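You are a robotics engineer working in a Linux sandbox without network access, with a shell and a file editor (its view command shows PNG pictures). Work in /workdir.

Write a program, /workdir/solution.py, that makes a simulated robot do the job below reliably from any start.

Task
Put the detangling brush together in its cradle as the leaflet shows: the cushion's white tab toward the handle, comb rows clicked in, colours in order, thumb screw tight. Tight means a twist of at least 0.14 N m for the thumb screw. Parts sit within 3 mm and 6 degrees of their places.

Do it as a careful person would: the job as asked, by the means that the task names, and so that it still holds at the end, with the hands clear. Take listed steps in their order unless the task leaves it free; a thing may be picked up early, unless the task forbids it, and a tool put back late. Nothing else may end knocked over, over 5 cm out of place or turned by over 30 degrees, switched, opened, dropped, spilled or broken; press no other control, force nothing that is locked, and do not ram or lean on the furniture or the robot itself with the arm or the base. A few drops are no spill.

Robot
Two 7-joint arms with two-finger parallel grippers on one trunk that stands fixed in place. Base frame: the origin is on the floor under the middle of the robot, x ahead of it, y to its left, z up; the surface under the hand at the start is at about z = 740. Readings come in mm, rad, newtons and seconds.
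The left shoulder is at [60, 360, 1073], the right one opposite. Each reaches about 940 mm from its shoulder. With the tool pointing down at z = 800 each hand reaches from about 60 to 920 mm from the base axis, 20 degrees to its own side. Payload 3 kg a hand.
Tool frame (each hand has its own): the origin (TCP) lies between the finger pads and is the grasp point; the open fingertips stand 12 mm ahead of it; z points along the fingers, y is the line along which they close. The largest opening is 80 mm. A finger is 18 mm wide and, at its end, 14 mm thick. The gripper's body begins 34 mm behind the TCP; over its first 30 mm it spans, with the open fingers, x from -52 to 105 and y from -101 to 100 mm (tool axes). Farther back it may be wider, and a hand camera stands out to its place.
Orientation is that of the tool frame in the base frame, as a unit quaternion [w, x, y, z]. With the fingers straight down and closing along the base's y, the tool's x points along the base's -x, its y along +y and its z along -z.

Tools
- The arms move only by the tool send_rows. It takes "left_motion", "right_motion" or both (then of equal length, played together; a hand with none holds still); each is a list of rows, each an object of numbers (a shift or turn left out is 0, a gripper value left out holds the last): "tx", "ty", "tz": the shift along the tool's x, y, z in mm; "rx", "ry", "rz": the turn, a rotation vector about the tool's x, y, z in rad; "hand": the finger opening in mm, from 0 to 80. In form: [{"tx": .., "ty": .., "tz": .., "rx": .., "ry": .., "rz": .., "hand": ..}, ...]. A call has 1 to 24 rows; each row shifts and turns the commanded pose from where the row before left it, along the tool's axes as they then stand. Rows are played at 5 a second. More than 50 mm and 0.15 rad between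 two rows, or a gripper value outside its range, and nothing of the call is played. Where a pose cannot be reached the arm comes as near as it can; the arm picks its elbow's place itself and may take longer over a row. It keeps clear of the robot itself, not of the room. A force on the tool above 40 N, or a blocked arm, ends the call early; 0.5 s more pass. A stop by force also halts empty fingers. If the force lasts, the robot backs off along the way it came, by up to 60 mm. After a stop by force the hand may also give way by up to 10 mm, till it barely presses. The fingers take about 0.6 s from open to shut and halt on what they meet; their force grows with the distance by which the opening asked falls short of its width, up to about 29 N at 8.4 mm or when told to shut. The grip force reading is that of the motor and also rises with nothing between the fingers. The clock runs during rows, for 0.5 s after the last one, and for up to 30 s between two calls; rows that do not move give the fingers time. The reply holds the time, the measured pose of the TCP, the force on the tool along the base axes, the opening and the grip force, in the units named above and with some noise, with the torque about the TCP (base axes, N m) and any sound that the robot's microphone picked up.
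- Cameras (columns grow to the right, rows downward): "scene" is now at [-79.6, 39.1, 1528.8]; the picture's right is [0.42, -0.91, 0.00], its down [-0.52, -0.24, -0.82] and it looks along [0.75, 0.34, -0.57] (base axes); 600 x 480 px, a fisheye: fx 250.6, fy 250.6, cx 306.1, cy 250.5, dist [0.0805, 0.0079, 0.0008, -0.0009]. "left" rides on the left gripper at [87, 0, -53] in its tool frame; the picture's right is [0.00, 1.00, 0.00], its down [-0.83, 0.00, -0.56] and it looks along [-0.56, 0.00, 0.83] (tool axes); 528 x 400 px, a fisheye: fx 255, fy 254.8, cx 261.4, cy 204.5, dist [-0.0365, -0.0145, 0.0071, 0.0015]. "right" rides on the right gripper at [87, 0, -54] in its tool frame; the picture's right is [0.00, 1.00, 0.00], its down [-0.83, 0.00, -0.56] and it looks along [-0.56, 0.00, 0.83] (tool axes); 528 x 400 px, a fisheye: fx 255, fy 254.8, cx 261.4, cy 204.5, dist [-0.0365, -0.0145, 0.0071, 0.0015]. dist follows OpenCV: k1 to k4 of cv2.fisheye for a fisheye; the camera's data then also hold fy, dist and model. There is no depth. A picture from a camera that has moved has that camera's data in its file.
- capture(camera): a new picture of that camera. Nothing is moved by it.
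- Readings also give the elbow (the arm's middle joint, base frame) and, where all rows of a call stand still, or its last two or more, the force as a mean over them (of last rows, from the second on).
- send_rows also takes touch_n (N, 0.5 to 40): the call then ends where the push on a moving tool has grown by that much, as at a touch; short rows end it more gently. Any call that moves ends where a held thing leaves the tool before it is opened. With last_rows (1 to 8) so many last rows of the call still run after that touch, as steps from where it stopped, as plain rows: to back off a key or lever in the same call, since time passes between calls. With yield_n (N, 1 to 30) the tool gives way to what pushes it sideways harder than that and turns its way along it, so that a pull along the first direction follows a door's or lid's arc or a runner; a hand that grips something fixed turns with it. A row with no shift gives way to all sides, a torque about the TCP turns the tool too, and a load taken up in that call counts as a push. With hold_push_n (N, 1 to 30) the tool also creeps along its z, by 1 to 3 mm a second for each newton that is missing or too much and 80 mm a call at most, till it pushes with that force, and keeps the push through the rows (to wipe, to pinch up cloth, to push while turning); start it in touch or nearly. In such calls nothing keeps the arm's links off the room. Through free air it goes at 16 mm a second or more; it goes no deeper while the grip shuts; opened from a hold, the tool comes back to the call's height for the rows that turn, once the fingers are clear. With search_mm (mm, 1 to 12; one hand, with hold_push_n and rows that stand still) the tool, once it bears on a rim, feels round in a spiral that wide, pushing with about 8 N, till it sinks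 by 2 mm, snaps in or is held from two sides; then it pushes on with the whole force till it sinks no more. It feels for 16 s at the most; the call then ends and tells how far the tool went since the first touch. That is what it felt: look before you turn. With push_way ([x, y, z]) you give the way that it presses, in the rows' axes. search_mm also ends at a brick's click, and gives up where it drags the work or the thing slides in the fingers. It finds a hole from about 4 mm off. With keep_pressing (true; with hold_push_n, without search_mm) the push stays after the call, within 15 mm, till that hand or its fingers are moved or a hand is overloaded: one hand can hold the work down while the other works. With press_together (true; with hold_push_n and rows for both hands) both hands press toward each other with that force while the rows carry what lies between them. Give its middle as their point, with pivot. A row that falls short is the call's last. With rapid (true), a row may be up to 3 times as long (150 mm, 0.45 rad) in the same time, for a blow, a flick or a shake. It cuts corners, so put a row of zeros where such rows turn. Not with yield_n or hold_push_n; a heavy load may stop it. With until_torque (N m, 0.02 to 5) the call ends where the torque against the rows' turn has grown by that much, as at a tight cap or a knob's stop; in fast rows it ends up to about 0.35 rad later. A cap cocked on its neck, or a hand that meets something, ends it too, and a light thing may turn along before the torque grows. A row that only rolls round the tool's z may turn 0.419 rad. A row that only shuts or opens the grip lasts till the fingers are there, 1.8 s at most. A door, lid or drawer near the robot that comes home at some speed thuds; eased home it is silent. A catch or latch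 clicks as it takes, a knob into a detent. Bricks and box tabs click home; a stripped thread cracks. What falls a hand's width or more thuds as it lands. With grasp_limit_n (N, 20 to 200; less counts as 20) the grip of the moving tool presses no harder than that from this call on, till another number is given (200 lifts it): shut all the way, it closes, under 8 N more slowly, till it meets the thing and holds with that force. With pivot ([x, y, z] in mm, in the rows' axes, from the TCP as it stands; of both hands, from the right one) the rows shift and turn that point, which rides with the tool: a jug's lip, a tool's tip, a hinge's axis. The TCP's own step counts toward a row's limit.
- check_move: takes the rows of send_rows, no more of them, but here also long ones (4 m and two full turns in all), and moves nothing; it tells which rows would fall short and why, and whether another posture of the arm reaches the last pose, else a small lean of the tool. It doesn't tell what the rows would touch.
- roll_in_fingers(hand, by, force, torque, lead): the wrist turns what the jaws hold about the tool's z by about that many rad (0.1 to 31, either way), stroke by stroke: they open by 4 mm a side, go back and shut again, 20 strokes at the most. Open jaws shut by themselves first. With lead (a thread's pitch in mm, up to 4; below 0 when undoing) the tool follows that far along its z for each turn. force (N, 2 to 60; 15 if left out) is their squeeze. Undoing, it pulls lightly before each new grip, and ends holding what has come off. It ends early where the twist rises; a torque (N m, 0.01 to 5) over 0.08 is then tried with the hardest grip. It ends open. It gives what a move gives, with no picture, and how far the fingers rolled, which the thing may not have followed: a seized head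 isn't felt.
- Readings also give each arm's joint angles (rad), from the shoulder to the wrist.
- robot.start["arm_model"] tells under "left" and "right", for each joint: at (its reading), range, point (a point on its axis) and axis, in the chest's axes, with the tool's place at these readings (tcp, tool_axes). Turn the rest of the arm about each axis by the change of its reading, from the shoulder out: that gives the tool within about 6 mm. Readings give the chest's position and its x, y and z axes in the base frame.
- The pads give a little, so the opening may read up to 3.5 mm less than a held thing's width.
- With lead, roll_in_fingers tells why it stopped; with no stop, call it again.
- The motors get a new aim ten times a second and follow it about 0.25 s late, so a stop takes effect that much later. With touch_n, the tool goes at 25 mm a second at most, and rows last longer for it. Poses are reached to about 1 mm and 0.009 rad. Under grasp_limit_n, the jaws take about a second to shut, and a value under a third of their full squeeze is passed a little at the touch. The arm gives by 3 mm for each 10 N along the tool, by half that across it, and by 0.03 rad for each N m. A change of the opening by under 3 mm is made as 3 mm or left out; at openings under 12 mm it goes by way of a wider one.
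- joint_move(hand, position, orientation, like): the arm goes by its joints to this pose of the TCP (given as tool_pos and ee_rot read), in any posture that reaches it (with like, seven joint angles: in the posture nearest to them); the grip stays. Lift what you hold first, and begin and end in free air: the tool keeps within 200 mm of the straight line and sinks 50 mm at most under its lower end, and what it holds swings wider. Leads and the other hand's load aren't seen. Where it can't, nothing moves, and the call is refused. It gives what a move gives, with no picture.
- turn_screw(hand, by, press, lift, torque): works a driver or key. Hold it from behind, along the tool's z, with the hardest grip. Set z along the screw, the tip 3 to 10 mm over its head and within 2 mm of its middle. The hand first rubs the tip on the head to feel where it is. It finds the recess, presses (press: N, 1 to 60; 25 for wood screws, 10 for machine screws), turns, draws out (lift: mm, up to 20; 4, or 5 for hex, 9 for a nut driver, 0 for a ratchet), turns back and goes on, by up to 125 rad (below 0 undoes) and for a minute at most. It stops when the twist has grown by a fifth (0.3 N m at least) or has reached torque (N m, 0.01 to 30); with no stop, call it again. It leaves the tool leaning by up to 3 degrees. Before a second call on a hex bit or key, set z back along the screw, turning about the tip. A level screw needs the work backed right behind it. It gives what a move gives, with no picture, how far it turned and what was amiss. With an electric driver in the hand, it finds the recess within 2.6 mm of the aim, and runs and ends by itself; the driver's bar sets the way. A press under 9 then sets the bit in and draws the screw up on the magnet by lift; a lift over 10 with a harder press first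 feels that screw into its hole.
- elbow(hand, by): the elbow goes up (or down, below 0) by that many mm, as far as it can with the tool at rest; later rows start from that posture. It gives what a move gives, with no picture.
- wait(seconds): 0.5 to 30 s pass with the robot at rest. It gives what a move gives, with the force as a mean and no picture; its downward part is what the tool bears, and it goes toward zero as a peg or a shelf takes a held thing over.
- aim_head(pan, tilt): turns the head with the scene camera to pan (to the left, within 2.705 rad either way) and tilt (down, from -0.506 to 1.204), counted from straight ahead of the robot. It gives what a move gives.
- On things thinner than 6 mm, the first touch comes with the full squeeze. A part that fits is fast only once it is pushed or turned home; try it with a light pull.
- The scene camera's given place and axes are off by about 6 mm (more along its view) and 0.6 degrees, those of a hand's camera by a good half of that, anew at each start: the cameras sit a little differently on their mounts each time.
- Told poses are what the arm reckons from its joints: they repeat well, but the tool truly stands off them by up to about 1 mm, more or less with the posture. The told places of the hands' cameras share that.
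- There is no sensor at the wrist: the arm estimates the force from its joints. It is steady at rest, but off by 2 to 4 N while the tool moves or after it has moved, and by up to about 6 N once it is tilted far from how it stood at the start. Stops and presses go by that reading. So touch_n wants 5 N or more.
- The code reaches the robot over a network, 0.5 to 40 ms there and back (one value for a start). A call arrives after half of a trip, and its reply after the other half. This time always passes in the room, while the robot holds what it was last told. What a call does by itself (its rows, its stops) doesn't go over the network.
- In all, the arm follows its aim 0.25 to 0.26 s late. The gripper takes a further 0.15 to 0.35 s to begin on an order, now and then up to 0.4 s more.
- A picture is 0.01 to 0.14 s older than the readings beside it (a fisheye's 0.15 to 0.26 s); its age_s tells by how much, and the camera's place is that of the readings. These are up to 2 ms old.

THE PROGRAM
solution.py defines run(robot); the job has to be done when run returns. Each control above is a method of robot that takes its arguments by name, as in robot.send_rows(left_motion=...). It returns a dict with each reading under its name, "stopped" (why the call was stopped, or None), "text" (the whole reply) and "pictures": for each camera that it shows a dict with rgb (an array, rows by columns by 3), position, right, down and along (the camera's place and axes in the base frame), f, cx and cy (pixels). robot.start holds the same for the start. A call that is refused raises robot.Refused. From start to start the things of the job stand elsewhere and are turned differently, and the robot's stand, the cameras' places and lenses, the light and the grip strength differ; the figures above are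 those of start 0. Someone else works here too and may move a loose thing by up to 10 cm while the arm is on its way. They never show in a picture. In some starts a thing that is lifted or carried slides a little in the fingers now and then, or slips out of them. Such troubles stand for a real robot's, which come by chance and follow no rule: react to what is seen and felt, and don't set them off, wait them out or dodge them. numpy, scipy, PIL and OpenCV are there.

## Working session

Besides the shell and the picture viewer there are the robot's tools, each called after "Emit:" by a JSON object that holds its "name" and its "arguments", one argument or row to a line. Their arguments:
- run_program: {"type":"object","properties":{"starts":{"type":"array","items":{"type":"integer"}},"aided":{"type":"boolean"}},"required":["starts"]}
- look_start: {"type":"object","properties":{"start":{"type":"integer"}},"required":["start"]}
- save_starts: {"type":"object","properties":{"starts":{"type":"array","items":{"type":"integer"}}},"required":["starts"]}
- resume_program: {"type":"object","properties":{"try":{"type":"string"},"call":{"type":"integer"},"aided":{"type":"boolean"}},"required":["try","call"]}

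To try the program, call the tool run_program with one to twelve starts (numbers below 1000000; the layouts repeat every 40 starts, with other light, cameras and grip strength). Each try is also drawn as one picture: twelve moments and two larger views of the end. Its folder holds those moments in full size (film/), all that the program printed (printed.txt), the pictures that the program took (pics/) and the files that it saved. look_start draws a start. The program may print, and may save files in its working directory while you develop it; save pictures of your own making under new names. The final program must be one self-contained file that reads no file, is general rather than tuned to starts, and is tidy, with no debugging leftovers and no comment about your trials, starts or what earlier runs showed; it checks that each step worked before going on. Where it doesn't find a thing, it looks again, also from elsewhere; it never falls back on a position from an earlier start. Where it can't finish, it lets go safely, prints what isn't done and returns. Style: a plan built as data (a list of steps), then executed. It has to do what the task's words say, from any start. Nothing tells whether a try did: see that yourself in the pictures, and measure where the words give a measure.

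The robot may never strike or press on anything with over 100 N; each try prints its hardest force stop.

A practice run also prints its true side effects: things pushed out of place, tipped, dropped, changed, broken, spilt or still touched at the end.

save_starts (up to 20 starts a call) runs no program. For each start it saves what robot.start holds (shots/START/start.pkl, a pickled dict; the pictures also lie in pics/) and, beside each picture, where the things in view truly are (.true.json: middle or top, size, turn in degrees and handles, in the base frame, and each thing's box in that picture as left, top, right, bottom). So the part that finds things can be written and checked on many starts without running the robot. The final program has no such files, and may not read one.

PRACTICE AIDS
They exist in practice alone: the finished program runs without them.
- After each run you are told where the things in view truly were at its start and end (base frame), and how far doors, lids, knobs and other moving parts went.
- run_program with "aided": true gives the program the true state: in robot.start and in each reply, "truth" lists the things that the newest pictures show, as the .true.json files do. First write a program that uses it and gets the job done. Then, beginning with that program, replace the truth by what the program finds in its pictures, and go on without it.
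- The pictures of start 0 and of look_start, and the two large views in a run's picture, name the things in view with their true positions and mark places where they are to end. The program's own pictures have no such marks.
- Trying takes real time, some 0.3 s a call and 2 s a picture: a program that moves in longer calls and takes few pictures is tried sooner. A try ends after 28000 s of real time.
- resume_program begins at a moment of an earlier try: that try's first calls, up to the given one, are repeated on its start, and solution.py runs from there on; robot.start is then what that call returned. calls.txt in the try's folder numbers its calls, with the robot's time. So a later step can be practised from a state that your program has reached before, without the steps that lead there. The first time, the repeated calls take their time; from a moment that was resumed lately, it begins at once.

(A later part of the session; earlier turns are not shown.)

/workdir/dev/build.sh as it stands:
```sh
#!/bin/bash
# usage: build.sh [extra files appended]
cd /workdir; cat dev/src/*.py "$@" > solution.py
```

```bash
cd /workdir; for s in 111 96; do grep -n -B9 -A14 'did not go home' runs/029_start$s/trace.txt | cut -c1-270; echo; done; grep -n -B4 -A8 'force on the tool changed' runs/029_start122/trace.txt | cut -c1-250
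```

```text
108-#516 t828 approach fit right w21.2 m5.0 lean 55 thumb screw [ 421.  -111.1  750.1] r0/0  err [ 7.  -1.1 -0.9] ttilt 90
109-   #521 approach -> REPLAN thumb screw [ 414.8 -108.8  750.1] r0/0 ov 0.98 sup 0.86 nv1 err [ 0.8  1.2 -0.9] ttilt 90
110-#521 t832 approach fit right w21.2 m5.0 lean 55 thumb screw [ 414.8 -108.8  750.1] r0/0 ov 0.98 sup 0.86 nv1 err [ 0.8  1.2 -0.9] ttilt 90
111-   #530 pick -> op 20.3
112-   #534 sight: inhand [ 0.6  -0.13  1.2 ] [-0.2 -0.7  0. ] back [0.27 0.65] seat [-0.13  0.01] home [590.8 -53.6 788.7]
113-   #538 sight: inhand [ 1.12 -0.15  1.41] [ 0.1 -4.7  0. ] back [-0.03  0.17] seat [ 0.42 -0.  ] home [590.7 -53.9 789.3]
114-      #540 send_rows {'touch_n': 6.0} [591.0, -53.7, 797.6] F [0.7, -0.8, 1.7] op 20.4 ['stopped in row 9 (right hand): TOUCH']
115-      #541 send_rows {'hold_push_n': 6.0, 'search_mm': 3} [592.0, -56.6, 797.6] F [1.5, 1.7, 5.5] op 20.4 ['the right tool went since the first touch: [0.9, -2.8, -0.1]']
116-      #542 send_rows {'hold_push_n': 12.0} [592.0, -56.8, 797.5] F [-0.1, 0.7, 11.3] op 20.4 []
117:set the thumb screw in its hole: the thumb screw did not go home
118-#542 t874 lay_back op 20.4 held True
119-#552 t894 approach fit right w21.2 m5.0 lean 55 thumb screw [ 421.3 -110.3  750.1] r0/0  err [-1.7 -2.3 -0.9] ttilt 90
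120-   #556 approach -> REPLAN thumb screw [ 423.6 -107.   750.1] r0/0 ov 0.96 sup 0.78 nv1 err [ 0.6  1.  -0.9] ttilt 90
121-#556 t899 approach fit right w21.2 m5.0 lean 55 thumb screw [ 423.6 -107.   750.1] r0/0 ov 0.96 sup 0.78 nv1 err [ 0.6  1.  -0.9] ttilt 90
122-   #565 pick -> op 20.4
123-   #569 sight: inhand [1.11 0.53 1.03] [-0.1  0.6 -0. ] back [ 0.52 -2.06] seat [0.48 0.41] home [591.5 -55.1 788.4]
124-   #573 sight: inhand [ 0.69 -0.06  0.52] [-0.  -2.2  0. ] back [0.31 0.25] seat [-0.31 -0.01] home [591.4 -53.8 788.6]
125-      #575 send_rows {'touch_n': 6.0} [591.8, -54.9, 797.8] F [1.1, 0.6, 3.3] op 20.4 ['stopped in row 8 (right hand): TOUCH']
126-      #576 send_rows {'hold_push_n': 6.0, 'search_mm': 3} [591.6, -55.6, 787.7] F [0.0, 1.2, 1.6] op 20.3 ['the right tool went since the first touch: [-0.3, -0.9, -10.1]', 'stopped in row 6 (right hand): it sank and bears again, or is held from two sides']
127-   #580 sits -> True thumb screw [592.7 -47.1 773.9] r0/90  err [ 0.7 -0.1  0.9] ttilt 0
128-#580 t930 tighten 
129-   #584 screw_gap -> 5.5 thumb screw [592.4 -47.5 773.4] r0/90  err [ 0.4 -0.5  0.4] ttilt 0
130-      #673 roll_in_fingers {'hand': 'right', 'by': 0.8726646259971648, 'force': 15, 'torque': 0.18, 'lead': 1.0} [591.8, -46.6, 785.5] F [-0.4, 0.5, 0.3] op 33.0 ['fingers rolled: 0.209', 'strokes: 2', 'stopped: the twist at the wrist rose to the torque asked for']
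131-      #675 roll_in_fingers {'hand': 'right', 'by': 0.8726646259971648, 'force': 15, 'torque': 0.22, 'lead': 1.0} [591.9, -47.9, 785.6] F [0.2, 1.0, 1.1] op 33.0 ['fingers rolled: 0.035', 'strokes: 2', 'stopped: the twist at the wrist rose to the torque asked for']

119-#557 t933 approach fit right w21.2 m5.0 lean 55 thumb screw [ 422.4 -160.   750.7] r0/0  err [-3.6 -0.  -0.3] ttilt 90
120-   #561 approach -> REPLAN thumb screw [ 426.  -158.2  750.7] r0/0 ov 0.96 sup 0.86 nv1 err [ 0.   1.8 -0.3] ttilt 90
121-#561 t938 approach fit right w21.2 m5.0 lean 55 thumb screw [ 426.  -158.2  750.7] r0/0 ov 0.96 sup 0.86 nv1 err [ 0.   1.8 -0.3] ttilt 90
122-   #570 pick -> op 20.5
123-   #574 sight: inhand [0.66 0.05 1.87] [-0.6 -0.  -0. ] back [-0.32  0.13] seat [-0.35  0.96] home [ 592.  -101.8  789.7]
124-   #578 sight: inhand [ 0.54 -0.03 -0.53] [-0.  1. -0.] back [0.09 1.14] seat [-1.11 -0.32] home [592.  -99.1 789.3]
125-      #580 send_rows {'touch_n': 6.0} [592.2, -99.4, 799.0] F [0.8, 0.4, -0.2] op 20.5 ['stopped in row 9 (right hand): TOUCH']
126-      #581 send_rows {'hold_push_n': 6.0, 'search_mm': 3} [595.0, -100.0, 799.0] F [0.0, 1.5, 5.2] op 20.5 ['the right tool went since the first touch: [2.6, -0.7, 0.1]']
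127-      #582 send_rows {'hold_push_n': 12.0} [595.5, -100.1, 798.9] F [-0.8, 1.1, 11.9] op 20.5 []
128:set the thumb screw in its hole: the thumb screw did not go home
129-#582 t980 lay_back op 20.5 held True
130-#592 t1001 approach fit right w21.2 m5.0 lean 55 thumb screw [ 422.2 -158.8  750.7] r0/0  err [-0.8  1.2 -0.3] ttilt 90
131-   #600 pick -> op 20.5
132-   #604 sight: inhand [0.64 0.77 1.6 ] [-0.2  1.6 -0. ] back [-0.59 -2.68] seat [0.11 0.43] home [ 590.6 -103.3  789.3]
133-   #608 sight: inhand [ 0.63 -0.3   0.49] [-0.1 -3.6  0. ] back [-0.31  0.7 ] seat [-0.14  0.16] home [ 590.6 -102.5  789.3]
134-      #610 send_rows {'touch_n': 6.0} [591.4, -102.0, 798.5] F [0.8, 0.2, 0.4] op 20.5 ['stopped in row 8 (right hand): TOUCH']
135-      #611 send_rows {'hold_push_n': 6.0, 'search_mm': 3} [591.5, -103.9, 790.2] F [0.3, -1.1, 0.4] op 20.5 ['the right tool went since the first touch: [0.4, -1.8, -8.3]', 'stopped in row 6 (right hand): it sank and bears again, or is held from two sides']
136-   #615 sits -> True thumb screw [591.1 -95.1 774.4] r0/90  err [-0.9 -0.1  1.4] ttilt 0
137-#615 t1035 tighten 
138-   #619 screw_gap -> 5.4 thumb screw [591.5 -94.8 773.9] r0/90  err [-0.5  0.2  0.9] ttilt 0
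139-      #708 roll_in_fingers {'hand': 'right', 'by': 0.8726646259971648, 'force': 15, 'torque': 0.18, 'lead': 1.0} [590.9, -95.0, 786.2] F [-0.9, 1.1, -0.1] op 33.7 ['fingers rolled: 0.209', 'strokes: 2', 'stopped: the twist at the wrist rose to the torque asked for']
140-      #710 roll_in_fingers {'hand': 'right', 'by': 0.8726646259971648, 'force': 15, 'torque': 0.22, 'lead': 1.0} [591.3, -96.0, 785.7] F [-0.1, 1.6, 0.1] op 33.0 ['fingers rolled: 0.349', 'strokes: 2', 'stopped: the twist at the wrist rose to the torque asked for']
141-   #718 screw_gap -> 0.5 thumb screw [591.1 -95.  768.9] r0/90  err [ 0.1 -0.  -0.1] ttilt 0
142-   #718 tighten -> tight

69-#363 t642 approach fit right w36.5 m5.0 lean 0 green row [ 422.2 -163.3  756.1] r1/0  err [ 0.2  0.7 -0.9] ttilt 0
70-   #372 pick -> op 36.0
71-   #376 sight: inhand [-0.59  0.91 -0.34] [0.1 1.3 0.1] back [0.62 0.57] seat [-0.43  0.42] home [592.3 -50.6 782.7]
72-      #378 send_rows {'touch_n': 6.0} [591.7, -49.8, 801.1] F [2.8, -1.1, 0.7] op 36.0 ['stopped in row 10 (right hand): TOUCH']
73:click the green comb row in: the right arm was stopped: stopped in row 10 (right hand): the force on the tool changed by as much as was asked; the commanded pose now lies on the row's line, as far along as the tool got
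74-#378 t662 lay_back op 36.0 held True
75-#388 t680 approach fit right w36.5 m5.0 lean 0 green row [ 422.8 -162.7  756.1] r1/0  err [ 0.8 -1.7 -0.9] ttilt 0
76-   #396 pick -> op 36.0
77-   #400 sight: inhand [-0.64  1.49  0.12] [-0.2  1.5 -0.1] back [-0.04 -0.09] seat [-0.39  0.29] home [592.3 -51.5 782.9]
78-   #404 sight: inhand [ 0.47  0.3  -0.05] [-0.1  0.8 -0.2] back [ 0.06 -0.22] seat [-0.44  0.5 ] home [592.1 -50.8 782.8]
79-      #406 send_rows {'touch_n': 6.0} [592.5, -51.1, 784.7] F [1.1, 0.5, 1.7] op 36.0 ['stopped in row 15 (right hand): TOUCH']
80-      #407 send_rows {'hold_push_n': 24.0} [592.7, -51.0, 782.9] F [-5.4, -6.3, 24.6] op 36.0 ['heard: snap']
81-   #412 sits -> True green row [593.3 -48.7 776. ] r1/0  err [ 1.3 -1.7 -1. ] ttilt 0
```

```bash
cd /workdir; cat dev/src/b_shapes*; sed -n '/def screw_gap/,/def withdraw/p' dev/src/h_job.py
```

```text
# ---------------------------------------------------------------- shapes

class Block:
    """A prism along z whose section is a rounded rectangle; `cut` makes it a hollow."""

    def __init__(self, centre, size, heights, radius=0.0, tone=None, cut=False, taper=1.0):
        self.centre = np.array(centre, float)
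        self.half = np.array(size, float) / 2
        self.low, self.high = heights
        self.radius, self.tone, self.cut, self.taper = radius, tone, cut, taper

    def scale(self, z):
        return 1 + (self.taper - 1) * np.clip((z - self.low) / (self.high - self.low), 0, 1)

    def distance(self, points):
        """Signed distance of points from the block, below zero inside."""
        scale = self.scale(points[..., 2]) if self.taper != 1 else 1.0
        radius = self.radius * scale
        x = np.abs(points[..., 0] - self.centre[0]) - self.half[0] * scale + radius
        y = np.abs(points[..., 1] - self.centre[1]) - self.half[1] * scale + radius
        side = np.hypot(np.maximum(x, 0), np.maximum(y, 0)) + np.minimum(np.maximum(x, y), 0) - radius
        ends = np.maximum(self.low - points[..., 2], points[..., 2] - self.high)
        return np.hypot(np.maximum(side, 0), np.maximum(ends, 0)) + np.minimum(np.maximum(side, ends), 0)

    def outline(self, spacing):
        """Points round the section, from its middle, and their outward normals."""
        core = self.half - self.radius
        points, normals = [], []
        for quarter, (sx, sy) in enumerate([(1, 1), (-1, 1), (-1, -1), (1, -1)]):
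            corner = core * (sx, sy)
            count = max(3, round(self.radius * 1.57 / spacing)) if self.radius else 0
            for angle in (quarter + (np.arange(count) + 0.5) / max(count, 1)) * np.pi / 2:
                normals.append((np.cos(angle), np.sin(angle)))
                points.append(corner + self.radius * np.array(normals[-1]))
            following = core * (-sy, sx)
            count = round(np.linalg.norm(following - corner) / spacing)
            angle = (quarter + 1) * np.pi / 2
            for share in (np.arange(count) + 0.5) / max(count, 1):
                normals.append((np.cos(angle), np.sin(angle)))
                points.append(corner + share * (following - corner) + self.radius * np.array(normals[-1]))
        return np.array(points), np.array(normals)

    def place(self, section, z):
        """3D points from section points and heights."""
        z = np.broadcast_to(z, len(section)).astype(float)
        return np.column_stack([self.centre + section * self.scale(z)[:, None], z])

    def levels(self, spacing):
        count = max(2, round((self.high - self.low) / spacing))
        return self.low + (np.arange(count) + 0.5) / count * (self.high - self.low)

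    def creases(self, spacing):
        """Points on the block's sharp edges with the normals of the two faces that meet there."""
        section, normals = self.outline(spacing)
        normals = np.column_stack([normals, np.zeros(len(normals))])
        found = [(self.place(section, z), normals, np.tile(UP * way, (len(section), 1)))
                 for z, way in ((self.low, -1), (self.high, 1))]
        if not self.radius:
            z = self.levels(spacing)
            for sx in (-1, 1):
                for sy in (-1, 1):
                    found.append((self.place(np.tile(self.half * (sx, sy), (len(z), 1)), z),
                                  np.tile([sx, 0.0, 0.0], (len(z), 1)), np.tile([0.0, sy, 0.0], (len(z), 1))))
        return [np.concatenate(column) for column in zip(*found)]

    def flanks(self, eye, spacing):
        """Points where the line of sight from `eye` grazes the rounded sides, with their normals."""
        sight = eye[:2] - self.centre
        reach = np.linalg.norm(sight)
        if reach < 2 * self.half.max():
            return np.zeros((0, 3)), np.zeros((0, 3))
        z = self.levels(spacing)
        points, normals = [], []
        for way in (-1, 1):
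            across = way * np.array([-sight[1], sight[0]]) / reach
            corner = np.sign(across) * (self.half - self.radius)
            toward = sight - corner
            angle = np.arctan2(toward[1], toward[0]) + way * np.arccos(self.radius / np.linalg.norm(toward))
            normal = np.array([np.cos(angle), np.sin(angle)])
            points.append(self.place(np.tile(corner + self.radius * normal, (len(z), 1)), z))
            normals.append(np.tile([*normal, 0.0], (len(z), 1)))
        return np.concatenate(points), np.concatenate(normals)


class Shape:
    """Blocks added and cut in order, with the sharp edges that a camera can see on them."""

    def __init__(self, blocks, spacing=2.0):
        self.blocks, self.spacing, self.tone = blocks, spacing, blocks[0].tone
        self.solids = [block for block in blocks if not block.cut]
        self.corners = [np.vstack([block.place(section, z) for z in (block.low, block.high)])
                        for block in self.solids for section in [self.hull(block)]]
        self.box = np.array([np.vstack(self.corners).min(0), np.vstack(self.corners).max(0)])
        columns = []
        for index, block in enumerate(blocks):
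            points, first, second = block.creases(spacing)
            quadrants = np.stack([self.distance(points + 0.2 * (a * first + b * second)) < 0
                                  for a, b in ((-1, -1), (1, -1), (-1, 1), (1, 1))], 1)
            convex = quadrants.sum(1) == 1
            signs = np.array([(1, 1), (-1, 1), (1, -1), (-1, -1)])[quadrants.argmax(1)]
            columns.append((points[convex], (first * signs[:, :1])[convex],
                            (second * signs[:, 1:])[convex], np.full(convex.sum(), index)))
        self.points, self.first, self.second, self.owner = [np.concatenate(c) for c in zip(*columns)]

    @staticmethod
    def hull(block):
        if block.radius:
            angles = np.radians(np.arange(11.25, 360, 22.5))
            ring = np.column_stack([np.cos(angles), np.sin(angles)])
            return np.sign(ring) * (block.half - block.radius) + block.radius * ring
        return block.half * [(1, 1), (-1, 1), (-1, -1), (1, -1)]

    def distance(self, points):
        result = np.full(points.shape[:-1], 1e3)
        for block in self.blocks:
            own = block.distance(points)
            result = np.maximum(result, -own) if block.cut else np.minimum(result, own)
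        return result

    @cached_property
    def skin(self):
        """Points all over the surface, about half the spacing apart, and the tone of each."""
        grain = self.spacing / 2
        axes = [np.linspace(low + 0.05, high - 0.05, int((high - low) / grain) + 2) for low, high in self.box.T]
        points = np.stack(np.meshgrid(*axes), -1).reshape(-1, 3)
        points = points[np.abs(self.distance(points) + grain / 2) < grain / 2]
        slope = np.column_stack([self.distance(points + step) - self.distance(points - step) for step in 0.02 * LEVEL])
        points = points - unit(slope) * (self.distance(points)[:, None] + 0.05)
        nearest = np.argmin([block.distance(points) for block in self.solids], axis=0)
        return points, np.array([block.tone for block in self.solids])[nearest]

    @cached_property
    def body(self):
        """The points of the surface that have the main tone."""
        points, tones = self.skin
        return points[tones == self.tone]

    def blocks_rays(self, starts, ways, near=0.6, far=140.0):
        """Which rays run into the shape between `near` and `far`."""
        with np.errstate(divide='ignore', invalid='ignore'):
            cuts = (self.box[:, None, :] - starts) / ways
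        travel = np.maximum(np.nanmax(cuts.min(0), 1), near)
        leave = np.minimum(np.nanmin(cuts.max(0), 1), far)
        hit = np.zeros(len(starts), bool)
        active = np.flatnonzero(travel < leave)
        while len(active):
            free = self.distance(starts[active] + travel[active, None] * ways[active])
            hit[active[free < -0.02]] = True
            travel[active] += np.maximum(free, 0.7)
            active = active[~hit[active] & (travel[active] < leave[active])]
        return hit

    def visible_edges(self, eye):
        """Edge points seen from `eye`: points, tangents, outward ways, block numbers, and which are outline."""
        sight = unit(eye - self.points)
        facing = np.stack([(normals * sight).sum(1) for normals in (self.first, self.second)], 1)
        keep = facing.max(1) > 0.05
        columns = [(self.points[keep], np.cross(self.first, self.second)[keep],
                    (self.first + self.second)[keep], self.owner[keep], facing.min(1)[keep] < 0)]
        for index, block in enumerate(self.blocks):
            if block.radius and not block.cut:
                points, normals = block.flanks(eye, self.spacing)
                columns.append((points, np.tile(UP, (len(points), 1)), normals,
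                                np.full(len(points), index), np.ones(len(points), bool)))
        points, tangents, outward, owner, rim = [np.concatenate(c) for c in zip(*columns)]
        sight = unit(eye - points)
        across = unit(np.cross(sight, tangents))
        across *= np.where((across * outward).sum(1) < 0, -1, 1)[:, None]
        seen = ~self.blocks_rays(points + 0.15 * unit(outward), sight)
        seen &= np.abs((sight * tangents).sum(1)) < 0.95
        points, tangents, across, owner, rim, sight = (
            column[seen] for column in (points, tangents, across, owner, rim, sight))
        rim[rim] = ~self.blocks_rays(points[rim] + 0.8 * across[rim], -sight[rim], near=-20.0)
        return points, tangents, across, owner, rim


def resting(shape, rotation, place):
    """The pose of a shape that is turned so and lies with its middle over a place on a surface."""
    lowest = (np.vstack(shape.corners) @ rotation[2]).min()
    return pose([*(place[:2] - (rotation @ shape.box.mean(0))[:2]), place[2] - lowest], rotation)


def shell(low, high, spacing):
    """Points on the faces of a box."""
    axes = [np.linspace(a, b, int(np.ceil((b - a) / spacing)) + 1) for a, b in zip(low, high)]
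    points = np.stack(np.meshgrid(*axes), -1).reshape(-1, 3)
    return points[((points == low) | (points == high)).any(1)]


# The gripper as boxes in the tool frame: one shut finger, and the body with its camera and the wrist.
FINGER = [((-9, 0, -8), (9, 14, 12)), ((-10, 0, -18), (10, 20, -8)), ((-10.5, 2, -40), (10.5, 28, -18))]
GRIPPER = [((-32, -102, -100), (32, 102, -34)), ((-52, -50, -110), (0, 50, -45)), ((0, -50, -110), (75, 50, -35)),
           ((75, -50, -110), (93, 50, -47)), ((93, -50, -110), (105, 50, -57)), ((-60, -60, -230), (60, 60, -110))]
FINGER_POINTS = np.vstack([shell(low, high, 2) for low, high in FINGER])
GRIPPER_POINTS = np.vstack([shell(low, high, 8) for low, high in GRIPPER])


def finger_points(opening):
    return np.vstack([(FINGER_POINTS + LEFT * opening / 2) * (1, side, 1) for side in (-1, 1)])
    def screw_gap(self, screw):
        """How far a picture shows the screw's knob over the frame."""
        view, others = self.look(), self.bench.things(screw)
        screw.slack = np.array([1, 1, 4, 1e-3, 1e-3, 1e-3])
        if fit(screw, [view], others, (8, 5, 3, 2, 1.5)).support(view, others) < 0.3:
            raise Stopped(f'the {screw.name} is not seen in its hole')
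        return screw.pose[2, 3] - self.bench.home(screw)[2, 3] + THREAD_LENGTH

    def tighten(self, name):
        """Turn the screw in by short strokes, which keep the fingers clear of the comb rows."""
        screw, yaw = self.bench.parts[name], heading(self.bench.back.pose[:3, 0]) + 180 + ASKEW
        seated = upright(self.bench.home(screw)[:3, 3] + UP * (16 - THREAD_LENGTH), yaw)
        self.use(next(arm for arm in self.arms if arm.reaches(seated)))
        self.travel(shifted(seated, UP * 30), 33)
        left = min(self.screw_gap(screw), THREAD_LENGTH)
        self.arm.go(shifted(seated, UP * left), step=2, touch_n=TOUCH)
        twists = [RUN_IN, TIGHT]
        while twists and left > -THREAD_LENGTH:
            self.arm.go(shifted(seated, UP * max(left, 0.0)), opening=33)
            reply = self.arm.call('roll_in_fingers', hand=self.arm.name, by=float(np.radians(STROKE)), force=15,
                                  torque=twists[0], lead=THREAD_PITCH)
            if 'twist at the wrist rose' in reply['text']:
                twists.pop(0)
            left -= THREAD_PITCH * STROKE / 360
        self.arm.go(shifted(seated, UP * max(left, 0.0)), opening=33)
        self.arm.grip(0)
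        self.arm.send(LAST_TURN + REST * 2)
        self.arm.grip(33)
        screw.pose[2, 3] = self.bench.home(screw)[2, 3] - THREAD_LENGTH + max(left, 0.0)
        self.arm.go(shifted(self.arm.aim, UP * 20), step=10)
        self.arm.go(shifted(seated, UP * 30))
        if self.screw_gap(screw) > 2.5 or twists:
            raise Stopped(f'the {name} is not down and tight')

    def secure_rows(self):
        """If a comb row was heard to pop out, press on the rows from the handle on till it has clicked in again."""
        for colour in reversed(ROW_COLOURS):
            if sum(arm.clicks for arm in self.arms) >= len(ROW_COLOURS):
                return
            row, yaw = self.bench.parts[colour + ' row'], heading(self.bench.back.pose[:3, 0]) + 180
            teeth = upright(apply(row.pose, UP * (row.shape.box[1, 2] + 12)), yaw)
            self.use(next(arm for arm in self.arms if arm.reaches(teeth)))
            self.travel(shifted(teeth, UP * 20), 0)
            if not 0 < self.descend(shifted(teeth, UP * -4), 12) < 9:
                raise Stopped(f'the {row.name} is not felt in its place')
            self.arm.send(REST * 6, push_way=self.arm.downward, hold_push_n=row.kind.push)
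            self.arm.go(shifted(teeth, UP * 20), step=10)

    def check(self):
        """See from up to three sides that the comb rows and the frame are still in their places."""
        unseen = [part for part in self.bench.parts.values() if part.kind.seat == 'cushion']
        for twist in (0, 75, -60):
            view = self.look_near(self.bench.back.pose[:3, 3], 120, twist)
            unseen = [part for part in unseen if not self.bench.sits(part, view)]
            if not unseen:
                return
        raise Stopped('not seen in place: ' + ', '.join(part.name for part in unseen))

    def withdraw(self):
```

```bash
cd /workdir; dev/build.sh; python3 -m pyflakes solution.py 2>&1 | head; wc solution.py; grep -n "truth\|open(\|pickle\|start [0-9]" solution.py; md5sum solution.py; cp solution.py dev/final_a.py
```

```text
python3.13: No module named pyflakes
 1800 11481 95809 solution.py
a1bf2a5bcf7c5e95dc2a75087a6aee3c  solution.py
```

Emit:
{"name": "run_program", "arguments": {
  "starts": [98,100,101,102,103,104,105,106,107,108,109,110]
}}

```text
start 98: the program ran to its end; ended at 1276 s after 637 calls; force stops 0; side effects: none; picture: runs/030_start98/film.png
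truly, at the start (base frame, mm): brush cushion middle [482.0, 201.0, 746.0], turned 155.0 degrees; brush frame middle [683.0, 158.0, 744.0], turned 120.0 degrees; red comb row middle [709.0, -224.0, 744.0], turned 60.0 degrees; orange comb row middle [581.0, 194.0, 744.0], turned 127.0 degrees; yellow comb row middle [788.0, 189.0, 744.0], turned -139.0 degrees; green comb row middle [426.0, 27.0, 744.0], turned -132.0 degrees; blue comb row middle [787.0, -5.0, 744.0], turned -61.0 degrees; thumb screw middle [712.0, -127.0, 751.0], turned -158.0 degrees; thumb nut middle [566.0, -322.0, 747.0], turned -90.0 degrees; thumb nut middle [626.0, -322.0, 747.0], turned -90.0 degrees; brush back middle [591.0, -38.0, 755.0], turned -90.0 degrees; crank middle [723.0, -313.0, 759.0], turned -5.0 degrees; hair towel middle [701.0, 389.0, 761.0], its own corners [[778.0, 465.0, 743.0], [710.0, 408.0, 743.0], [563.0, 443.0, 778.0], [666.0, 267.0, 746.0]], 28% lying open; mill stand middle [631.0, -452.0, 810.0], turned -90.0 degrees; bridge bar middle [746.0, -452.0, 745.0], turned -87.0 degrees
truly, at the end (base frame, mm): brush cushion middle [592.0, 17.0, 763.0], turned -90.0 degrees; brush frame middle [592.0, 7.0, 766.0], turned -90.0 degrees; red comb row middle [592.0, 51.0, 777.0], turned -90.0 degrees; orange comb row middle [592.0, 35.0, 777.0], turned -90.0 degrees; yellow comb row middle [592.0, 19.0, 777.0], turned -90.0 degrees; green comb row middle [592.0, 3.0, 777.0], turned -91.0 degrees; blue comb row middle [592.0, -13.0, 777.0], turned -90.0 degrees; thumb screw middle [592.0, -45.0, 769.0], turned -179.0 degrees; thumb nut middle [566.0, -322.0, 747.0], turned -90.0 degrees; coarse sieve middle [566.0, -602.0, 753.0], turned -90.0 degrees; mill stand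 middle [631.0, -452.0, 810.0], turned -90.0 degrees; thumb nut middle [626.0, -322.0, 747.0], turned -90.0 degrees
The brush is together and its screw is tight.

start 100: the program ran to its end; ended at 1296 s after 647 calls; force stops 0; side effects: none; picture: runs/030_start100/film.png
truly, at the start (base frame, mm): brush cushion middle [566.0, 90.0, 746.0], turned -103.0 degrees; brush frame middle [711.0, 98.0, 744.0], turned 160.0 degrees; red comb row middle [739.0, -231.0, 744.0], turned -116.0 degrees; orange comb row middle [657.0, -298.0, 744.0], turned -39.0 degrees; yellow comb row middle [795.0, -201.0, 744.0], turned 137.0 degrees; green comb row middle [779.0, 1.0, 744.0], turned 67.0 degrees; blue comb row middle [479.0, -36.0, 744.0], turned 146.0 degrees; thumb screw middle [704.0, -359.0, 751.0], turned -42.0 degrees; thumb nut middle [566.0, -422.0, 747.0], turned -90.0 degrees; thumb nut middle [626.0, -422.0, 747.0], turned -90.0 degrees; crank middle [723.0, -413.0, 759.0], turned -5.0 degrees; mill stand middle [631.0, -552.0, 810.0], turned -90.0 degrees; hair towel middle [702.0, 289.0, 761.0], its own corners [[778.0, 365.0, 743.0], [710.0, 308.0, 743.0], [563.0, 343.0, 778.0], [666.0, 167.0, 746.0]], 28% lying open; brush back middle [591.0, -138.0, 755.0], turned -90.0 degrees; bridge bar middle [746.0, -552.0, 745.0], turned -87.0 degrees; coarse sieve middle [566.0, -702.0, 753.0], turned -90.0 degrees
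truly, at the end (base frame, mm): brush cushion middle [591.0, -84.0, 763.0], turned -90.0 degrees; brush frame middle [591.0, -95.0, 766.0], turned -91.0 degrees; red comb row middle [591.0, -50.0, 777.0], turned -90.0 degrees; orange comb row middle [591.0, -66.0, 777.0], turned -90.0 degrees; yellow comb row middle [591.0, -82.0, 777.0], turned -90.0 degrees; green comb row middle [591.0, -98.0, 777.0], turned -91.0 degrees; blue comb row middle [591.0, -114.0, 777.0], turned -90.0 degrees; thumb screw middle [591.0, -145.0, 769.0], turned -132.0 degrees; thumb nut middle [566.0, -422.0, 747.0], turned -90.0 degrees; thumb nut middle [626.0, -422.0, 747.0], turned -90.0 degrees; mill stand middle [631.0, -552.0, 810.0], turned -90.0 degrees
put the cushion in, tab toward the handle: the right arm was stopped: stopped in row 4 (right hand): the held thing left the tool; the commanded pose is now the measured one
The brush is together and its screw is tight.

start 101: the program ran to its end; ended at 1283 s after 634 calls; force stops 0; side effects: none; picture: runs/030_start101/film.png
truly, at the start (base frame, mm): brush cushion middle [500.0, 107.0, 746.0], turned -18.0 degrees; brush frame middle [761.0, 124.0, 744.0], turned 100.0 degrees; red comb row middle [767.0, -43.0, 744.0], turned 7.0 degrees; orange comb row middle [775.0, -135.0, 744.0], turned 30.0 degrees; yellow comb row middle [671.0, -261.0, 744.0], turned 38.0 degrees; green comb row middle [741.0, -244.0, 744.0], turned -99.0 degrees; blue comb row middle [668.0, 84.0, 744.0], turned -120.0 degrees; thumb screw middle [654.0, -30.0, 751.0], turned 68.0 degrees; hair towel middle [701.0, 339.0, 761.0], its own corners [[778.0, 415.0, 743.0], [710.0, 358.0, 743.0], [563.0, 393.0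, 778.0], [666.0, 217.0, 746.0]], 28% lying open; thumb nut middle [566.0, -372.0, 747.0], turned -90.0 degrees; brush back middle [591.0, -88.0, 755.0], turned -90.0 degrees; thumb nut middle [626.0, -372.0, 747.0], turned -90.0 degrees; crank middle [723.0, -363.0, 759.0], turned -5.0 degrees; mill stand middle [631.0, -502.0, 810.0], turned -90.0 degrees; bridge bar middle [746.0, -502.0, 745.0], turned -87.0 degrees; mini blender base middle [739.0, 547.0, 782.0], turned -90.0 degrees
truly, at the end (base frame, mm): brush cushion middle [592.0, -34.0, 763.0], turned -90.0 degrees; brush frame middle [592.0, -43.0, 766.0], turned -90.0 degrees; red comb row middle [592.0, 1.0, 777.0], turned -90.0 degrees; orange comb row middle [592.0, -15.0, 777.0], turned -91.0 degrees; yellow comb row middle [592.0, -31.0, 777.0], turned -91.0 degrees; green comb row middle [592.0, -47.0, 777.0], turned -90.0 degrees; blue comb row middle [592.0, -63.0, 777.0], turned -90.0 degrees; thumb screw middle [591.0, -95.0, 769.0], turned -158.0 degrees; thumb nut middle [566.0, -372.0, 747.0], turned -90.0 degrees; mill stand middle [631.0, -502.0, 810.0], turned -90.0 degrees; thumb nut middle [626.0, -372.0, 747.0], turned -90.0 degrees; coarse sieve middle [566.0, -652.0, 753.0], turned -90.0 degrees
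The brush is together and its screw is tight.

start 102: the program ran to its end; ended at 1285 s after 633 calls; force stops 0; side effects: none; picture: runs/030_start102/film.png
truly, at the start (base frame, mm): brush cushion middle [425.0, 163.0, 746.0], turned -159.0 degrees; brush frame middle [727.0, 250.0, 744.0], turned -163.0 degrees; red comb row middle [463.0, 13.0, 744.0], turned 164.0 degrees; orange comb row middle [666.0, -19.0, 744.0], turned -173.0 degrees; yellow comb row middle [783.0, -68.0, 744.0], turned 9.0 degrees; green comb row middle [796.0, 148.0, 744.0], turned 4.0 degrees; blue comb row middle [654.0, -189.0, 744.0], turned 145.0 degrees; thumb screw middle [562.0, -139.0, 751.0], turned 123.0 degrees; thumb nut middle [566.0, -272.0, 747.0], turned -90.0 degrees; thumb nut middle [626.0, -272.0, 747.0], turned -90.0 degrees; crank middle [723.0, -263.0, 759.0], turned -5.0 degrees; mill stand middle [631.0, -402.0, 810.0], turned -90.0 degrees; brush back middle [591.0, 12.0, 755.0], turned -90.0 degrees; bridge bar middle [746.0, -402.0, 745.0], turned -87.0 degrees; hair towel middle [701.0, 439.0, 761.0], its own corners [[778.0, 515.0, 743.0], [710.0, 458.0, 743.0], [563.0, 493.0, 778.0], [666.0, 317.0, 746.0]], 28% lying open; coarse sieve middle [566.0, -552.0, 753.0], turned -90.0 degrees
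truly, at the end (base frame, mm): brush cushion middle [591.0, 65.0, 763.0], turned -90.0 degrees; brush frame middle [592.0, 55.0, 766.0], turned -90.0 degrees; red comb row middle [592.0, 100.0, 777.0], turned -89.0 degrees; orange comb row middle [592.0, 84.0, 777.0], turned -90.0 degrees; yellow comb row middle [592.0, 68.0, 777.0], turned -90.0 degrees; green comb row middle [591.0, 52.0, 777.0], turned -90.0 degrees; blue comb row middle [591.0, 36.0, 777.0], turned -90.0 degrees; thumb screw middle [591.0, 4.0, 769.0], turned -111.0 degrees; coarse sieve middle [566.0, -552.0, 753.0], turned -90.0 degrees; mill stand middle [631.0, -402.0, 810.0], turned -90.0 degrees; thumb nut middle [566.0, -272.0, 747.0], turned -90.0 degrees; fine sieve middle [656.0, -552.0, 753.0], turned -90.0 degrees; thumb nut middle [626.0, -272.0, 747.0], turned -90.0 degrees
The brush is together and its screw is tight.

start 103: the program ran to its end; ended at 1288 s after 626 calls; force stops 1, the hardest at 40 N; side effects: none; picture: runs/030_start103/film.png
truly, at the start (base frame, mm): brush cushion middle [513.0, 195.0, 746.0], turned -40.0 degrees; brush frame middle [673.0, 176.0, 744.0], turned 12.0 degrees; red comb row middle [659.0, -222.0, 744.0], turned -4.0 degrees; orange comb row middle [747.0, 82.0, 747.0], turned 0.0 degrees; yellow comb row middle [776.0, 163.0, 744.0], turned 103.0 degrees; green comb row middle [446.0, -46.0, 744.0], turned 23.0 degrees; blue comb row middle [679.0, 18.0, 745.0], turned 177.0 degrees; thumb screw middle [788.0, 0.0, 751.0], turned -6.0 degrees; hair towel middle [701.0, 389.0, 761.0], its own corners [[778.0, 465.0, 743.0], [710.0, 408.0, 743.0], [563.0, 443.0, 778.0], [666.0, 267.0, 746.0]], 28% lying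 open; brush back middle [591.0, -38.0, 755.0], turned -90.0 degrees; thumb nut middle [566.0, -322.0, 747.0], turned -90.0 degrees; thumb nut middle [626.0, -322.0, 747.0], turned -90.0 degrees; crank middle [723.0, -313.0, 759.0], turned -5.0 degrees; mini blender base middle [739.0, 597.0, 782.0], turned -90.0 degrees; mill stand middle [631.0, -452.0, 810.0], turned -90.0 degrees; leaflet middle [918.0, 20.0, 873.0], turned -89.0 degrees
truly, at the end (base frame, mm): brush cushion middle [592.0, 16.0, 763.0], turned -90.0 degrees; brush frame middle [592.0, 7.0, 766.0], turned -91.0 degrees; red comb row middle [592.0, 51.0, 777.0], turned -90.0 degrees; orange comb row middle [592.0, 35.0, 777.0], turned -90.0 degrees; yellow comb row middle [592.0, 19.0, 777.0], turned -92.0 degrees; green comb row middle [592.0, 3.0, 777.0], turned -91.0 degrees; blue comb row middle [592.0, -13.0, 777.0], turned -91.0 degrees; thumb screw middle [591.0, -45.0, 769.0], turned -120.0 degrees; thumb nut middle [566.0, -322.0, 747.0], turned -90.0 degrees; coarse sieve middle [566.0, -602.0, 753.0], turned -90.0 degrees; mill stand middle [631.0, -452.0, 810.0], turned -90.0 degrees; thumb nut middle [626.0, -322.0, 747.0], turned -90.0 degrees
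The brush is together and its screw is tight.

start 104: the program ran to its end; ended at 1244 s after 614 calls; force stops 0; side effects: none; picture: runs/030_start104/film.png
truly, at the start (base frame, mm): brush cushion middle [501.0, 42.0, 746.0], turned -69.0 degrees; brush frame middle [797.0, 161.0, 744.0], turned 114.0 degrees; red comb row middle [710.0, -121.0, 744.0], turned -39.0 degrees; orange comb row middle [816.0, -224.0, 744.0], turned -67.0 degrees; yellow comb row middle [705.0, -202.0, 744.0], turned -126.0 degrees; green comb row middle [780.0, -149.0, 744.0], turned -157.0 degrees; blue comb row middle [679.0, 206.0, 744.0], turned -165.0 degrees; thumb screw middle [761.0, -6.0, 755.0], turned 159.0 degrees; thumb nut middle [616.0, -322.0, 747.0], turned -90.0 degrees; thumb nut middle [676.0, -322.0, 747.0], turned -90.0 degrees; crank middle [773.0, -314.0, 759.0], turned -5.0 degrees; mill stand middle [681.0, -452.0, 810.0], turned -90.0 degrees; hair towel middle [752.0, 389.0, 761.0], its own corners [[828.0, 465.0, 743.0], [760.0, 408.0, 743.0], [613.0, 443.0, 778.0], [716.0, 266.0, 746.0]], 28% lying open; brush back middle [641.0, -38.0, 755.0], turned -90.0 degrees; bridge bar middle [796.0, -452.0, 745.0], turned -87.0 degrees
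truly, at the end (base frame, mm): brush cushion middle [641.0, 15.0, 763.0], turned -90.0 degrees; brush frame middle [641.0, 5.0, 766.0], turned -91.0 degrees; red comb row middle [641.0, 49.0, 777.0], turned -90.0 degrees; orange comb row middle [641.0, 33.0, 777.0], turned -90.0 degrees; yellow comb row middle [641.0, 17.0, 777.0], turned -91.0 degrees; green comb row middle [641.0, 1.0, 777.0], turned -91.0 degrees; blue comb row middle [641.0, -15.0, 777.0], turned -90.0 degrees; thumb screw middle [641.0, -46.0, 769.0], turned -124.0 degrees; thumb nut middle [616.0, -322.0, 747.0], turned -90.0 degrees; coarse sieve middle [616.0, -602.0, 753.0], turned -90.0 degrees; mill stand middle [681.0, -452.0, 810.0], turned -90.0 degrees
The brush is together and its screw is tight.

start 105: the program ran to its end; ended at 1281 s after 642 calls; force stops 0; side effects: none; picture: runs/030_start105/film.png
truly, at the start (base frame, mm): brush cushion middle [409.0, 97.0, 746.0], turned -79.0 degrees; brush frame middle [725.0, 241.0, 744.0], turned -16.0 degrees; red comb row middle [789.0, 18.0, 744.0], turned 78.0 degrees; orange comb row middle [684.0, 205.0, 747.0], turned -65.0 degrees; yellow comb row middle [585.0, -205.0, 744.0], turned -57.0 degrees; green comb row middle [667.0, -119.0, 744.0], turned -75.0 degrees; blue comb row middle [761.0, 154.0, 744.0], turned -10.0 degrees; thumb screw middle [751.0, -91.0, 751.0], turned -81.0 degrees; hair towel middle [701.0, 439.0, 761.0], its own corners [[778.0, 515.0, 743.0], [710.0, 458.0, 743.0], [563.0, 493.0, 778.0], [666.0, 317.0, 746.0]], 28% lying open; thumb nut middle [566.0, -272.0, 747.0], turned -90.0 degrees; thumb nut middle [626.0, -272.0, 747.0], turned -90.0 degrees; crank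 middle [723.0, -263.0, 759.0], turned -5.0 degrees; mill stand middle [631.0, -402.0, 810.0], turned -90.0 degrees; brush back middle [591.0, 12.0, 755.0], turned -90.0 degrees; bridge bar middle [746.0, -402.0, 745.0], turned -87.0 degrees; leaflet middle [933.0, 68.0, 873.0], turned -90.0 degrees
truly, at the end (base frame, mm): brush cushion middle [592.0, 66.0, 763.0], turned -90.0 degrees; brush frame middle [592.0, 56.0, 766.0], turned -90.0 degrees; red comb row middle [592.0, 101.0, 777.0], turned -90.0 degrees; orange comb row middle [592.0, 85.0, 777.0], turned -90.0 degrees; yellow comb row middle [592.0, 69.0, 777.0], turned -89.0 degrees; green comb row middle [591.0, 53.0, 777.0], turned -90.0 degrees; blue comb row middle [591.0, 37.0, 777.0], turned -91.0 degrees; thumb screw middle [591.0, 5.0, 769.0], turned -113.0 degrees; coarse sieve middle [566.0, -552.0, 753.0], turned -90.0 degrees; mill stand middle [631.0, -402.0, 810.0], turned -90.0 degrees; thumb nut middle [566.0, -272.0, 747.0], turned -90.0 degrees; fine sieve middle [656.0, -552.0, 753.0], turned -90.0 degrees; thumb nut middle [626.0, -272.0, 747.0], turned -90.0 degrees
The brush is together and its screw is tight.

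start 106: the program ran to its end; ended at 1255 s after 635 calls; force stops 0; side effects: none; picture: runs/030_start106/film.png
truly, at the start (base frame, mm): brush cushion middle [478.0, 80.0, 746.0], turned -159.0 degrees; brush frame middle [739.0, 89.0, 744.0], turned -18.0 degrees; red comb row middle [676.0, -356.0, 744.0], turned 101.0 degrees; orange comb row middle [784.0, -84.0, 744.0], turned -9.0 degrees; yellow comb row middle [447.0, -97.0, 744.0], turned 140.0 degrees; green comb row middle [777.0, -244.0, 744.0], turned 19.0 degrees; blue comb row middle [733.0, 88.0, 744.0], turned -115.0 degrees; thumb screw middle [794.0, 0.0, 751.0], turned -162.0 degrees; hair towel middle [702.0, 289.0, 761.0], its own corners [[778.0, 365.0, 743.0], [710.0, 308.0, 743.0], [563.0, 343.0, 778.0], [666.0, 167.0, 746.0]], 28% lying open; thumb nut middle [566.0, -422.0, 747.0], turned -90.0 degrees; brush back middle [591.0, -138.0, 755.0], turned -90.0 degrees; thumb nut middle [626.0, -422.0, 747.0], turned -90.0 degrees; leaflet middle [931.0, -59.0, 873.0], turned -90.0 degrees; mill stand middle [631.0, -552.0, 810.0], turned -90.0 degrees; crank middle [723.0, -413.0, 759.0], turned -5.0 degrees
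truly, at the end (base frame, mm): brush cushion middle [592.0, -84.0, 763.0], turned -90.0 degrees; brush frame middle [592.0, -94.0, 766.0], turned -90.0 degrees; red comb row middle [592.0, -50.0, 777.0], turned -90.0 degrees; orange comb row middle [592.0, -66.0, 777.0], turned -90.0 degrees; yellow comb row middle [592.0, -82.0, 777.0], turned -90.0 degrees; green comb row middle [592.0, -98.0, 777.0], turned -90.0 degrees; blue comb row middle [592.0, -114.0, 777.0], turned -91.0 degrees; thumb screw middle [591.0, -145.0, 769.0], turned -99.0 degrees; thumb nut middle [566.0, -422.0, 747.0], turned -90.0 degrees; thumb nut middle [626.0, -422.0, 747.0], turned -90.0 degrees; mill stand middle [631.0, -552.0, 810.0], turned -90.0 degrees
The brush is together and its screw is tight.

start 107: the program ran to its end; ended at 1356 s after 684 calls; force stops 0; side effects: none; picture: runs/030_start107/film.png
truly, at the start (base frame, mm): brush cushion middle [426.0, -27.0, 746.0], turned 107.0 degrees; brush frame middle [656.0, 55.0, 744.0], turned 5.0 degrees; red comb row middle [688.0, -339.0, 744.0], turned 160.0 degrees; orange comb row middle [740.0, 22.0, 744.0], turned -154.0 degrees; yellow comb row middle [526.0, -15.0, 744.0], turned -6.0 degrees; green comb row middle [698.0, -408.0, 744.0], turned 17.0 degrees; blue comb row middle [668.0, -109.0, 745.0], turned 161.0 degrees; thumb screw middle [766.0, -91.0, 751.0], turned -91.0 degrees; thumb nut middle [566.0, -472.0, 747.0], turned -90.0 degrees; brush back middle [591.0, -188.0, 755.0], turned -90.0 degrees; thumb nut middle [626.0, -472.0, 747.0], turned -90.0 degrees; hair towel middle [702.0, 239.0, 761.0], its own corners [[778.0, 315.0, 743.0], [710.0, 258.0, 743.0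], [563.0, 293.0, 778.0], [666.0, 117.0, 746.0]], 28% lying open; crank middle [723.0, -463.0, 759.0], turned -5.0 degrees; mill stand middle [631.0, -602.0, 810.0], turned -90.0 degrees; bridge bar middle [746.0, -602.0, 745.0], turned -87.0 degrees
truly, at the end (base frame, mm): brush cushion middle [591.0, -135.0, 763.0], turned -90.0 degrees; brush frame middle [590.0, -145.0, 766.0], turned -90.0 degrees; red comb row middle [591.0, -100.0, 777.0], turned -90.0 degrees; orange comb row middle [591.0, -116.0, 777.0], turned 90.0 degrees; yellow comb row middle [591.0, -132.0, 777.0], turned -90.0 degrees; green comb row middle [591.0, -148.0, 777.0], turned -91.0 degrees; blue comb row middle [591.0, -164.0, 777.0], turned -91.0 degrees; thumb screw middle [591.0, -196.0, 769.0], turned -136.0 degrees; thumb nut middle [566.0, -472.0, 747.0], turned -90.0 degrees; thumb nut middle [626.0, -472.0, 747.0], turned -90.0 degrees; mill stand middle [631.0, -602.0, 810.0], turned -90.0 degrees
click the orange comb row in: the right arm was stopped: stopped in row 9 (right hand): the held thing left the tool; the commanded pose is now the measured one
lay the frame on: the right arm was stopped: stopped in row 8 (right hand): the held thing left the tool; the commanded pose is now the measured one
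The brush is together and its screw is tight.

start 108: the program ran to its end; ended at 1417 s after 719 calls; force stops 0; side effects: none; picture: runs/030_start108/film.png
truly, at the start (base frame, mm): brush cushion middle [592.0, 239.0, 746.0], turned -98.0 degrees; brush frame middle [706.0, 248.0, 744.0], turned -17.0 degrees; red comb row middle [786.0, 125.0, 744.0], turned 71.0 degrees; orange comb row middle [802.0, 21.0, 744.0], turned -106.0 degrees; yellow comb row middle [741.0, -19.0, 748.0], turned 64.0 degrees; green comb row middle [501.0, 47.0, 744.0], turned -65.0 degrees; blue comb row middle [741.0, -163.0, 744.0], turned 51.0 degrees; thumb screw middle [723.0, -102.0, 751.0], turned 70.0 degrees; crank middle [723.0, -264.0, 759.0], turned -5.0 degrees; thumb nut middle [626.0, -272.0, 747.0], turned -90.0 degrees; thumb nut middle [566.0, -272.0, 747.0], turned -90.0 degrees; mill stand middle [631.0, -402.0, 810.0], turned -90.0 degrees; hair towel middle [702.0, 439.0, 761.0], its own corners [[778.0, 515.0, 743.0], [710.0, 458.0, 743.0], [563.0, 493.0, 778.0], [666.0, 316.0, 746.0]], 28% lying open; brush back middle [591.0, 12.0, 755.0], turned -90.0 degrees; bridge bar middle [746.0, -402.0, 745.0], turned -87.0 degrees; leaflet middle [933.0, 68.0, 873.0], turned -90.0 degrees
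truly, at the end (base frame, mm): brush cushion middle [591.0, 65.0, 763.0], turned -90.0 degrees; brush frame middle [590.0, 55.0, 766.0], turned -90.0 degrees; red comb row middle [591.0, 99.0, 777.0], turned -90.0 degrees; orange comb row middle [591.0, 83.0, 777.0], turned -90.0 degrees; yellow comb row middle [591.0, 67.0, 777.0], turned -91.0 degrees; green comb row middle [590.0, 51.0, 777.0], turned -90.0 degrees; blue comb row middle [590.0, 35.0, 777.0], turned -90.0 degrees; thumb screw middle [591.0, 4.0, 769.0], turned -130.0 degrees; coarse sieve middle [566.0, -552.0, 753.0], turned -90.0 degrees; mill stand middle [631.0, -402.0, 810.0], turned -90.0 degrees; thumb nut middle [566.0, -272.0, 747.0], turned -90.0 degrees; fine sieve middle [656.0, -552.0, 753.0], turned -90.0 degrees; thumb nut middle [626.0, -272.0, 747.0], turned -90.0 degrees
put the cushion in, tab toward the handle: the left arm was stopped: stopped in row 6 (left hand): the held thing left the tool; the commanded pose is now the measured one
lay the frame on: the frame did not go home
The brush is together and its screw is tight.

start 109: the program ran to its end; ended at 1378 s after 683 calls; force stops 0; side effects: none; picture: runs/030_start109/film.png
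truly, at the start (base frame, mm): brush cushion middle [477.0, 108.0, 746.0], turned -146.0 degrees; brush frame middle [645.0, 96.0, 744.0], turned 6.0 degrees; red comb row middle [543.0, -236.0, 744.0], turned 23.0 degrees; orange comb row middle [698.0, -244.0, 744.0], turned -165.0 degrees; yellow comb row middle [782.0, -274.0, 744.0], turned 43.0 degrees; green comb row middle [772.0, 138.0, 744.0], turned -62.0 degrees; blue comb row middle [785.0, 29.0, 744.0], turned -7.0 degrees; thumb screw middle [586.0, -321.0, 751.0], turned 33.0 degrees; thumb nut middle [566.0, -372.0, 747.0], turned -90.0 degrees; hair towel middle [701.0, 339.0, 761.0], its own corners [[778.0, 415.0, 743.0], [710.0, 358.0, 743.0], [563.0, 393.0, 778.0], [666.0, 217.0, 746.0]], 28% lying open; thumb nut middle [626.0, -372.0, 747.0], turned -90.0 degrees; brush back middle [591.0, -88.0, 755.0], turned -90.0 degrees; mill stand middle [631.0, -502.0, 810.0], turned -90.0 degrees; crank middle [723.0, -363.0, 759.0], turned -5.0 degrees; leaflet middle [933.0, -32.0, 873.0], turned -90.0 degrees; bridge bar middle [746.0, -502.0, 745.0], turned -87.0 degrees
truly, at the end (base frame, mm): brush cushion middle [590.0, -35.0, 763.0], turned -90.0 degrees; brush frame middle [589.0, -46.0, 766.0], turned -90.0 degrees; red comb row middle [590.0, -1.0, 777.0], turned -89.0 degrees; orange comb row middle [590.0, -17.0, 777.0], turned -90.0 degrees; yellow comb row middle [590.0, -33.0, 777.0], turned -90.0 degrees; green comb row middle [590.0, -49.0, 777.0], turned -90.0 degrees; blue comb row middle [590.0, -65.0, 777.0], turned -90.0 degrees; thumb screw middle [590.0, -96.0, 769.0], turned -127.0 degrees; thumb nut middle [566.0, -372.0, 747.0], turned -90.0 degrees; mill stand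 middle [631.0, -502.0, 810.0], turned -90.0 degrees; thumb nut middle [626.0, -372.0, 747.0], turned -90.0 degrees; coarse sieve middle [566.0, -652.0, 753.0], turned -90.0 degrees
click the red comb row in: the right arm was stopped: stopped in row 5 (right hand): the held thing left the tool; the commanded pose is now the measured one
click the orange comb row in: the right arm was stopped: stopped in row 10 (right hand): the held thing left the tool; the commanded pose is now the measured one
click the yellow comb row in: the right arm was stopped: stopped in row 20 (right hand): the held thing left the tool; the commanded pose is now the measured one
The brush is together and its screw is tight.

start 110: the program ran to its end; ended at 1353 s after 681 calls; force stops 0; side effects: none; picture: runs/030_start110/film.png
truly, at the start (base frame, mm): brush cushion middle [484.0, 56.0, 746.0], turned -90.0 degrees; brush frame middle [576.0, 247.0, 744.0], turned 15.0 degrees; red comb row middle [702.0, 136.0, 745.0], turned 115.0 degrees; orange comb row middle [780.0, 88.0, 744.0], turned 110.0 degrees; yellow comb row middle [733.0, 272.0, 744.0], turned -23.0 degrees; green comb row middle [733.0, -148.0, 744.0], turned -19.0 degrees; blue comb row middle [592.0, -158.0, 744.0], turned -5.0 degrees; thumb screw middle [662.0, 13.0, 751.0], turned 27.0 degrees; thumb nut middle [626.0, -272.0, 747.0], turned -90.0 degrees; crank middle [723.0, -263.0, 759.0], turned -5.0 degrees; thumb nut middle [566.0, -272.0, 747.0], turned -90.0 degrees; mill stand middle [631.0, -402.0, 810.0], turned -90.0 degrees; hair towel middle [701.0, 439.0, 761.0], its own corners [[778.0, 515.0, 743.0], [710.0, 458.0, 743.0], [563.0, 493.0, 778.0], [666.0, 317.0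, 746.0]], 28% lying open; bridge bar middle [746.0, -402.0, 745.0], turned -87.0 degrees; brush back middle [591.0, 12.0, 755.0], turned -90.0 degrees; catch cup middle [746.0, -552.0, 769.0], turned -90.0 degrees
truly, at the end (base frame, mm): brush cushion middle [592.0, 65.0, 763.0], turned -91.0 degrees; brush frame middle [592.0, 55.0, 766.0], turned -91.0 degrees; red comb row middle [592.0, 100.0, 777.0], turned -92.0 degrees; orange comb row middle [592.0, 84.0, 777.0], turned -90.0 degrees; yellow comb row middle [592.0, 68.0, 777.0], turned -90.0 degrees; green comb row middle [591.0, 52.0, 777.0], turned -90.0 degrees; blue comb row middle [591.0, 36.0, 777.0], turned -90.0 degrees; thumb screw middle [591.0, 4.0, 769.0], turned -113.0 degrees; coarse sieve middle [566.0, -552.0, 753.0], turned -90.0 degrees; mill stand middle [631.0, -402.0, 810.0], turned -90.0 degrees; thumb nut middle [566.0, -272.0, 747.0], turned -90.0 degrees; fine sieve middle [656.0, -552.0, 753.0], turned -90.0 degrees; thumb nut middle [626.0, -272.0, 747.0], turned -90.0 degrees
click the orange comb row in: the hand fell short of its pose
The brush is together and its screw is tight.
```

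```bash
cd /workdir; cat runs/030_start103/printed.txt; grep -v "send_rows$\|capture$\|roll_in_fingers$" runs/030_start103/calls.txt | head -20; head -5 runs/030_start103/calls.txt; ls runs/030_start103/film
```

```text
The brush is together and its screw is tight.
5 5.8 s joint_move
35 40.4 s joint_move
68 110.4 s joint_move
77 128.0 s joint_move
163 270.3 s joint_move
173 307.2 s joint_move
231 402.4 s joint_move
261 465.8 s joint_move
432 732.0 s joint_move
470 791.2 s joint_move
626 1287.6 s joint_move
1 0.0 s capture
2 0.1 s capture
3 2.6 s send_rows
4 4.9 s send_rows
5 5.8 s joint_move
00_0s.png
01_37s.png
02_78s.png
03_143s.png
04_208s.png
05_293s.png
06_451s.png
07_616s.png
08_807s.png
09_947s.png
10_1108s.png
11_1288s.png
```

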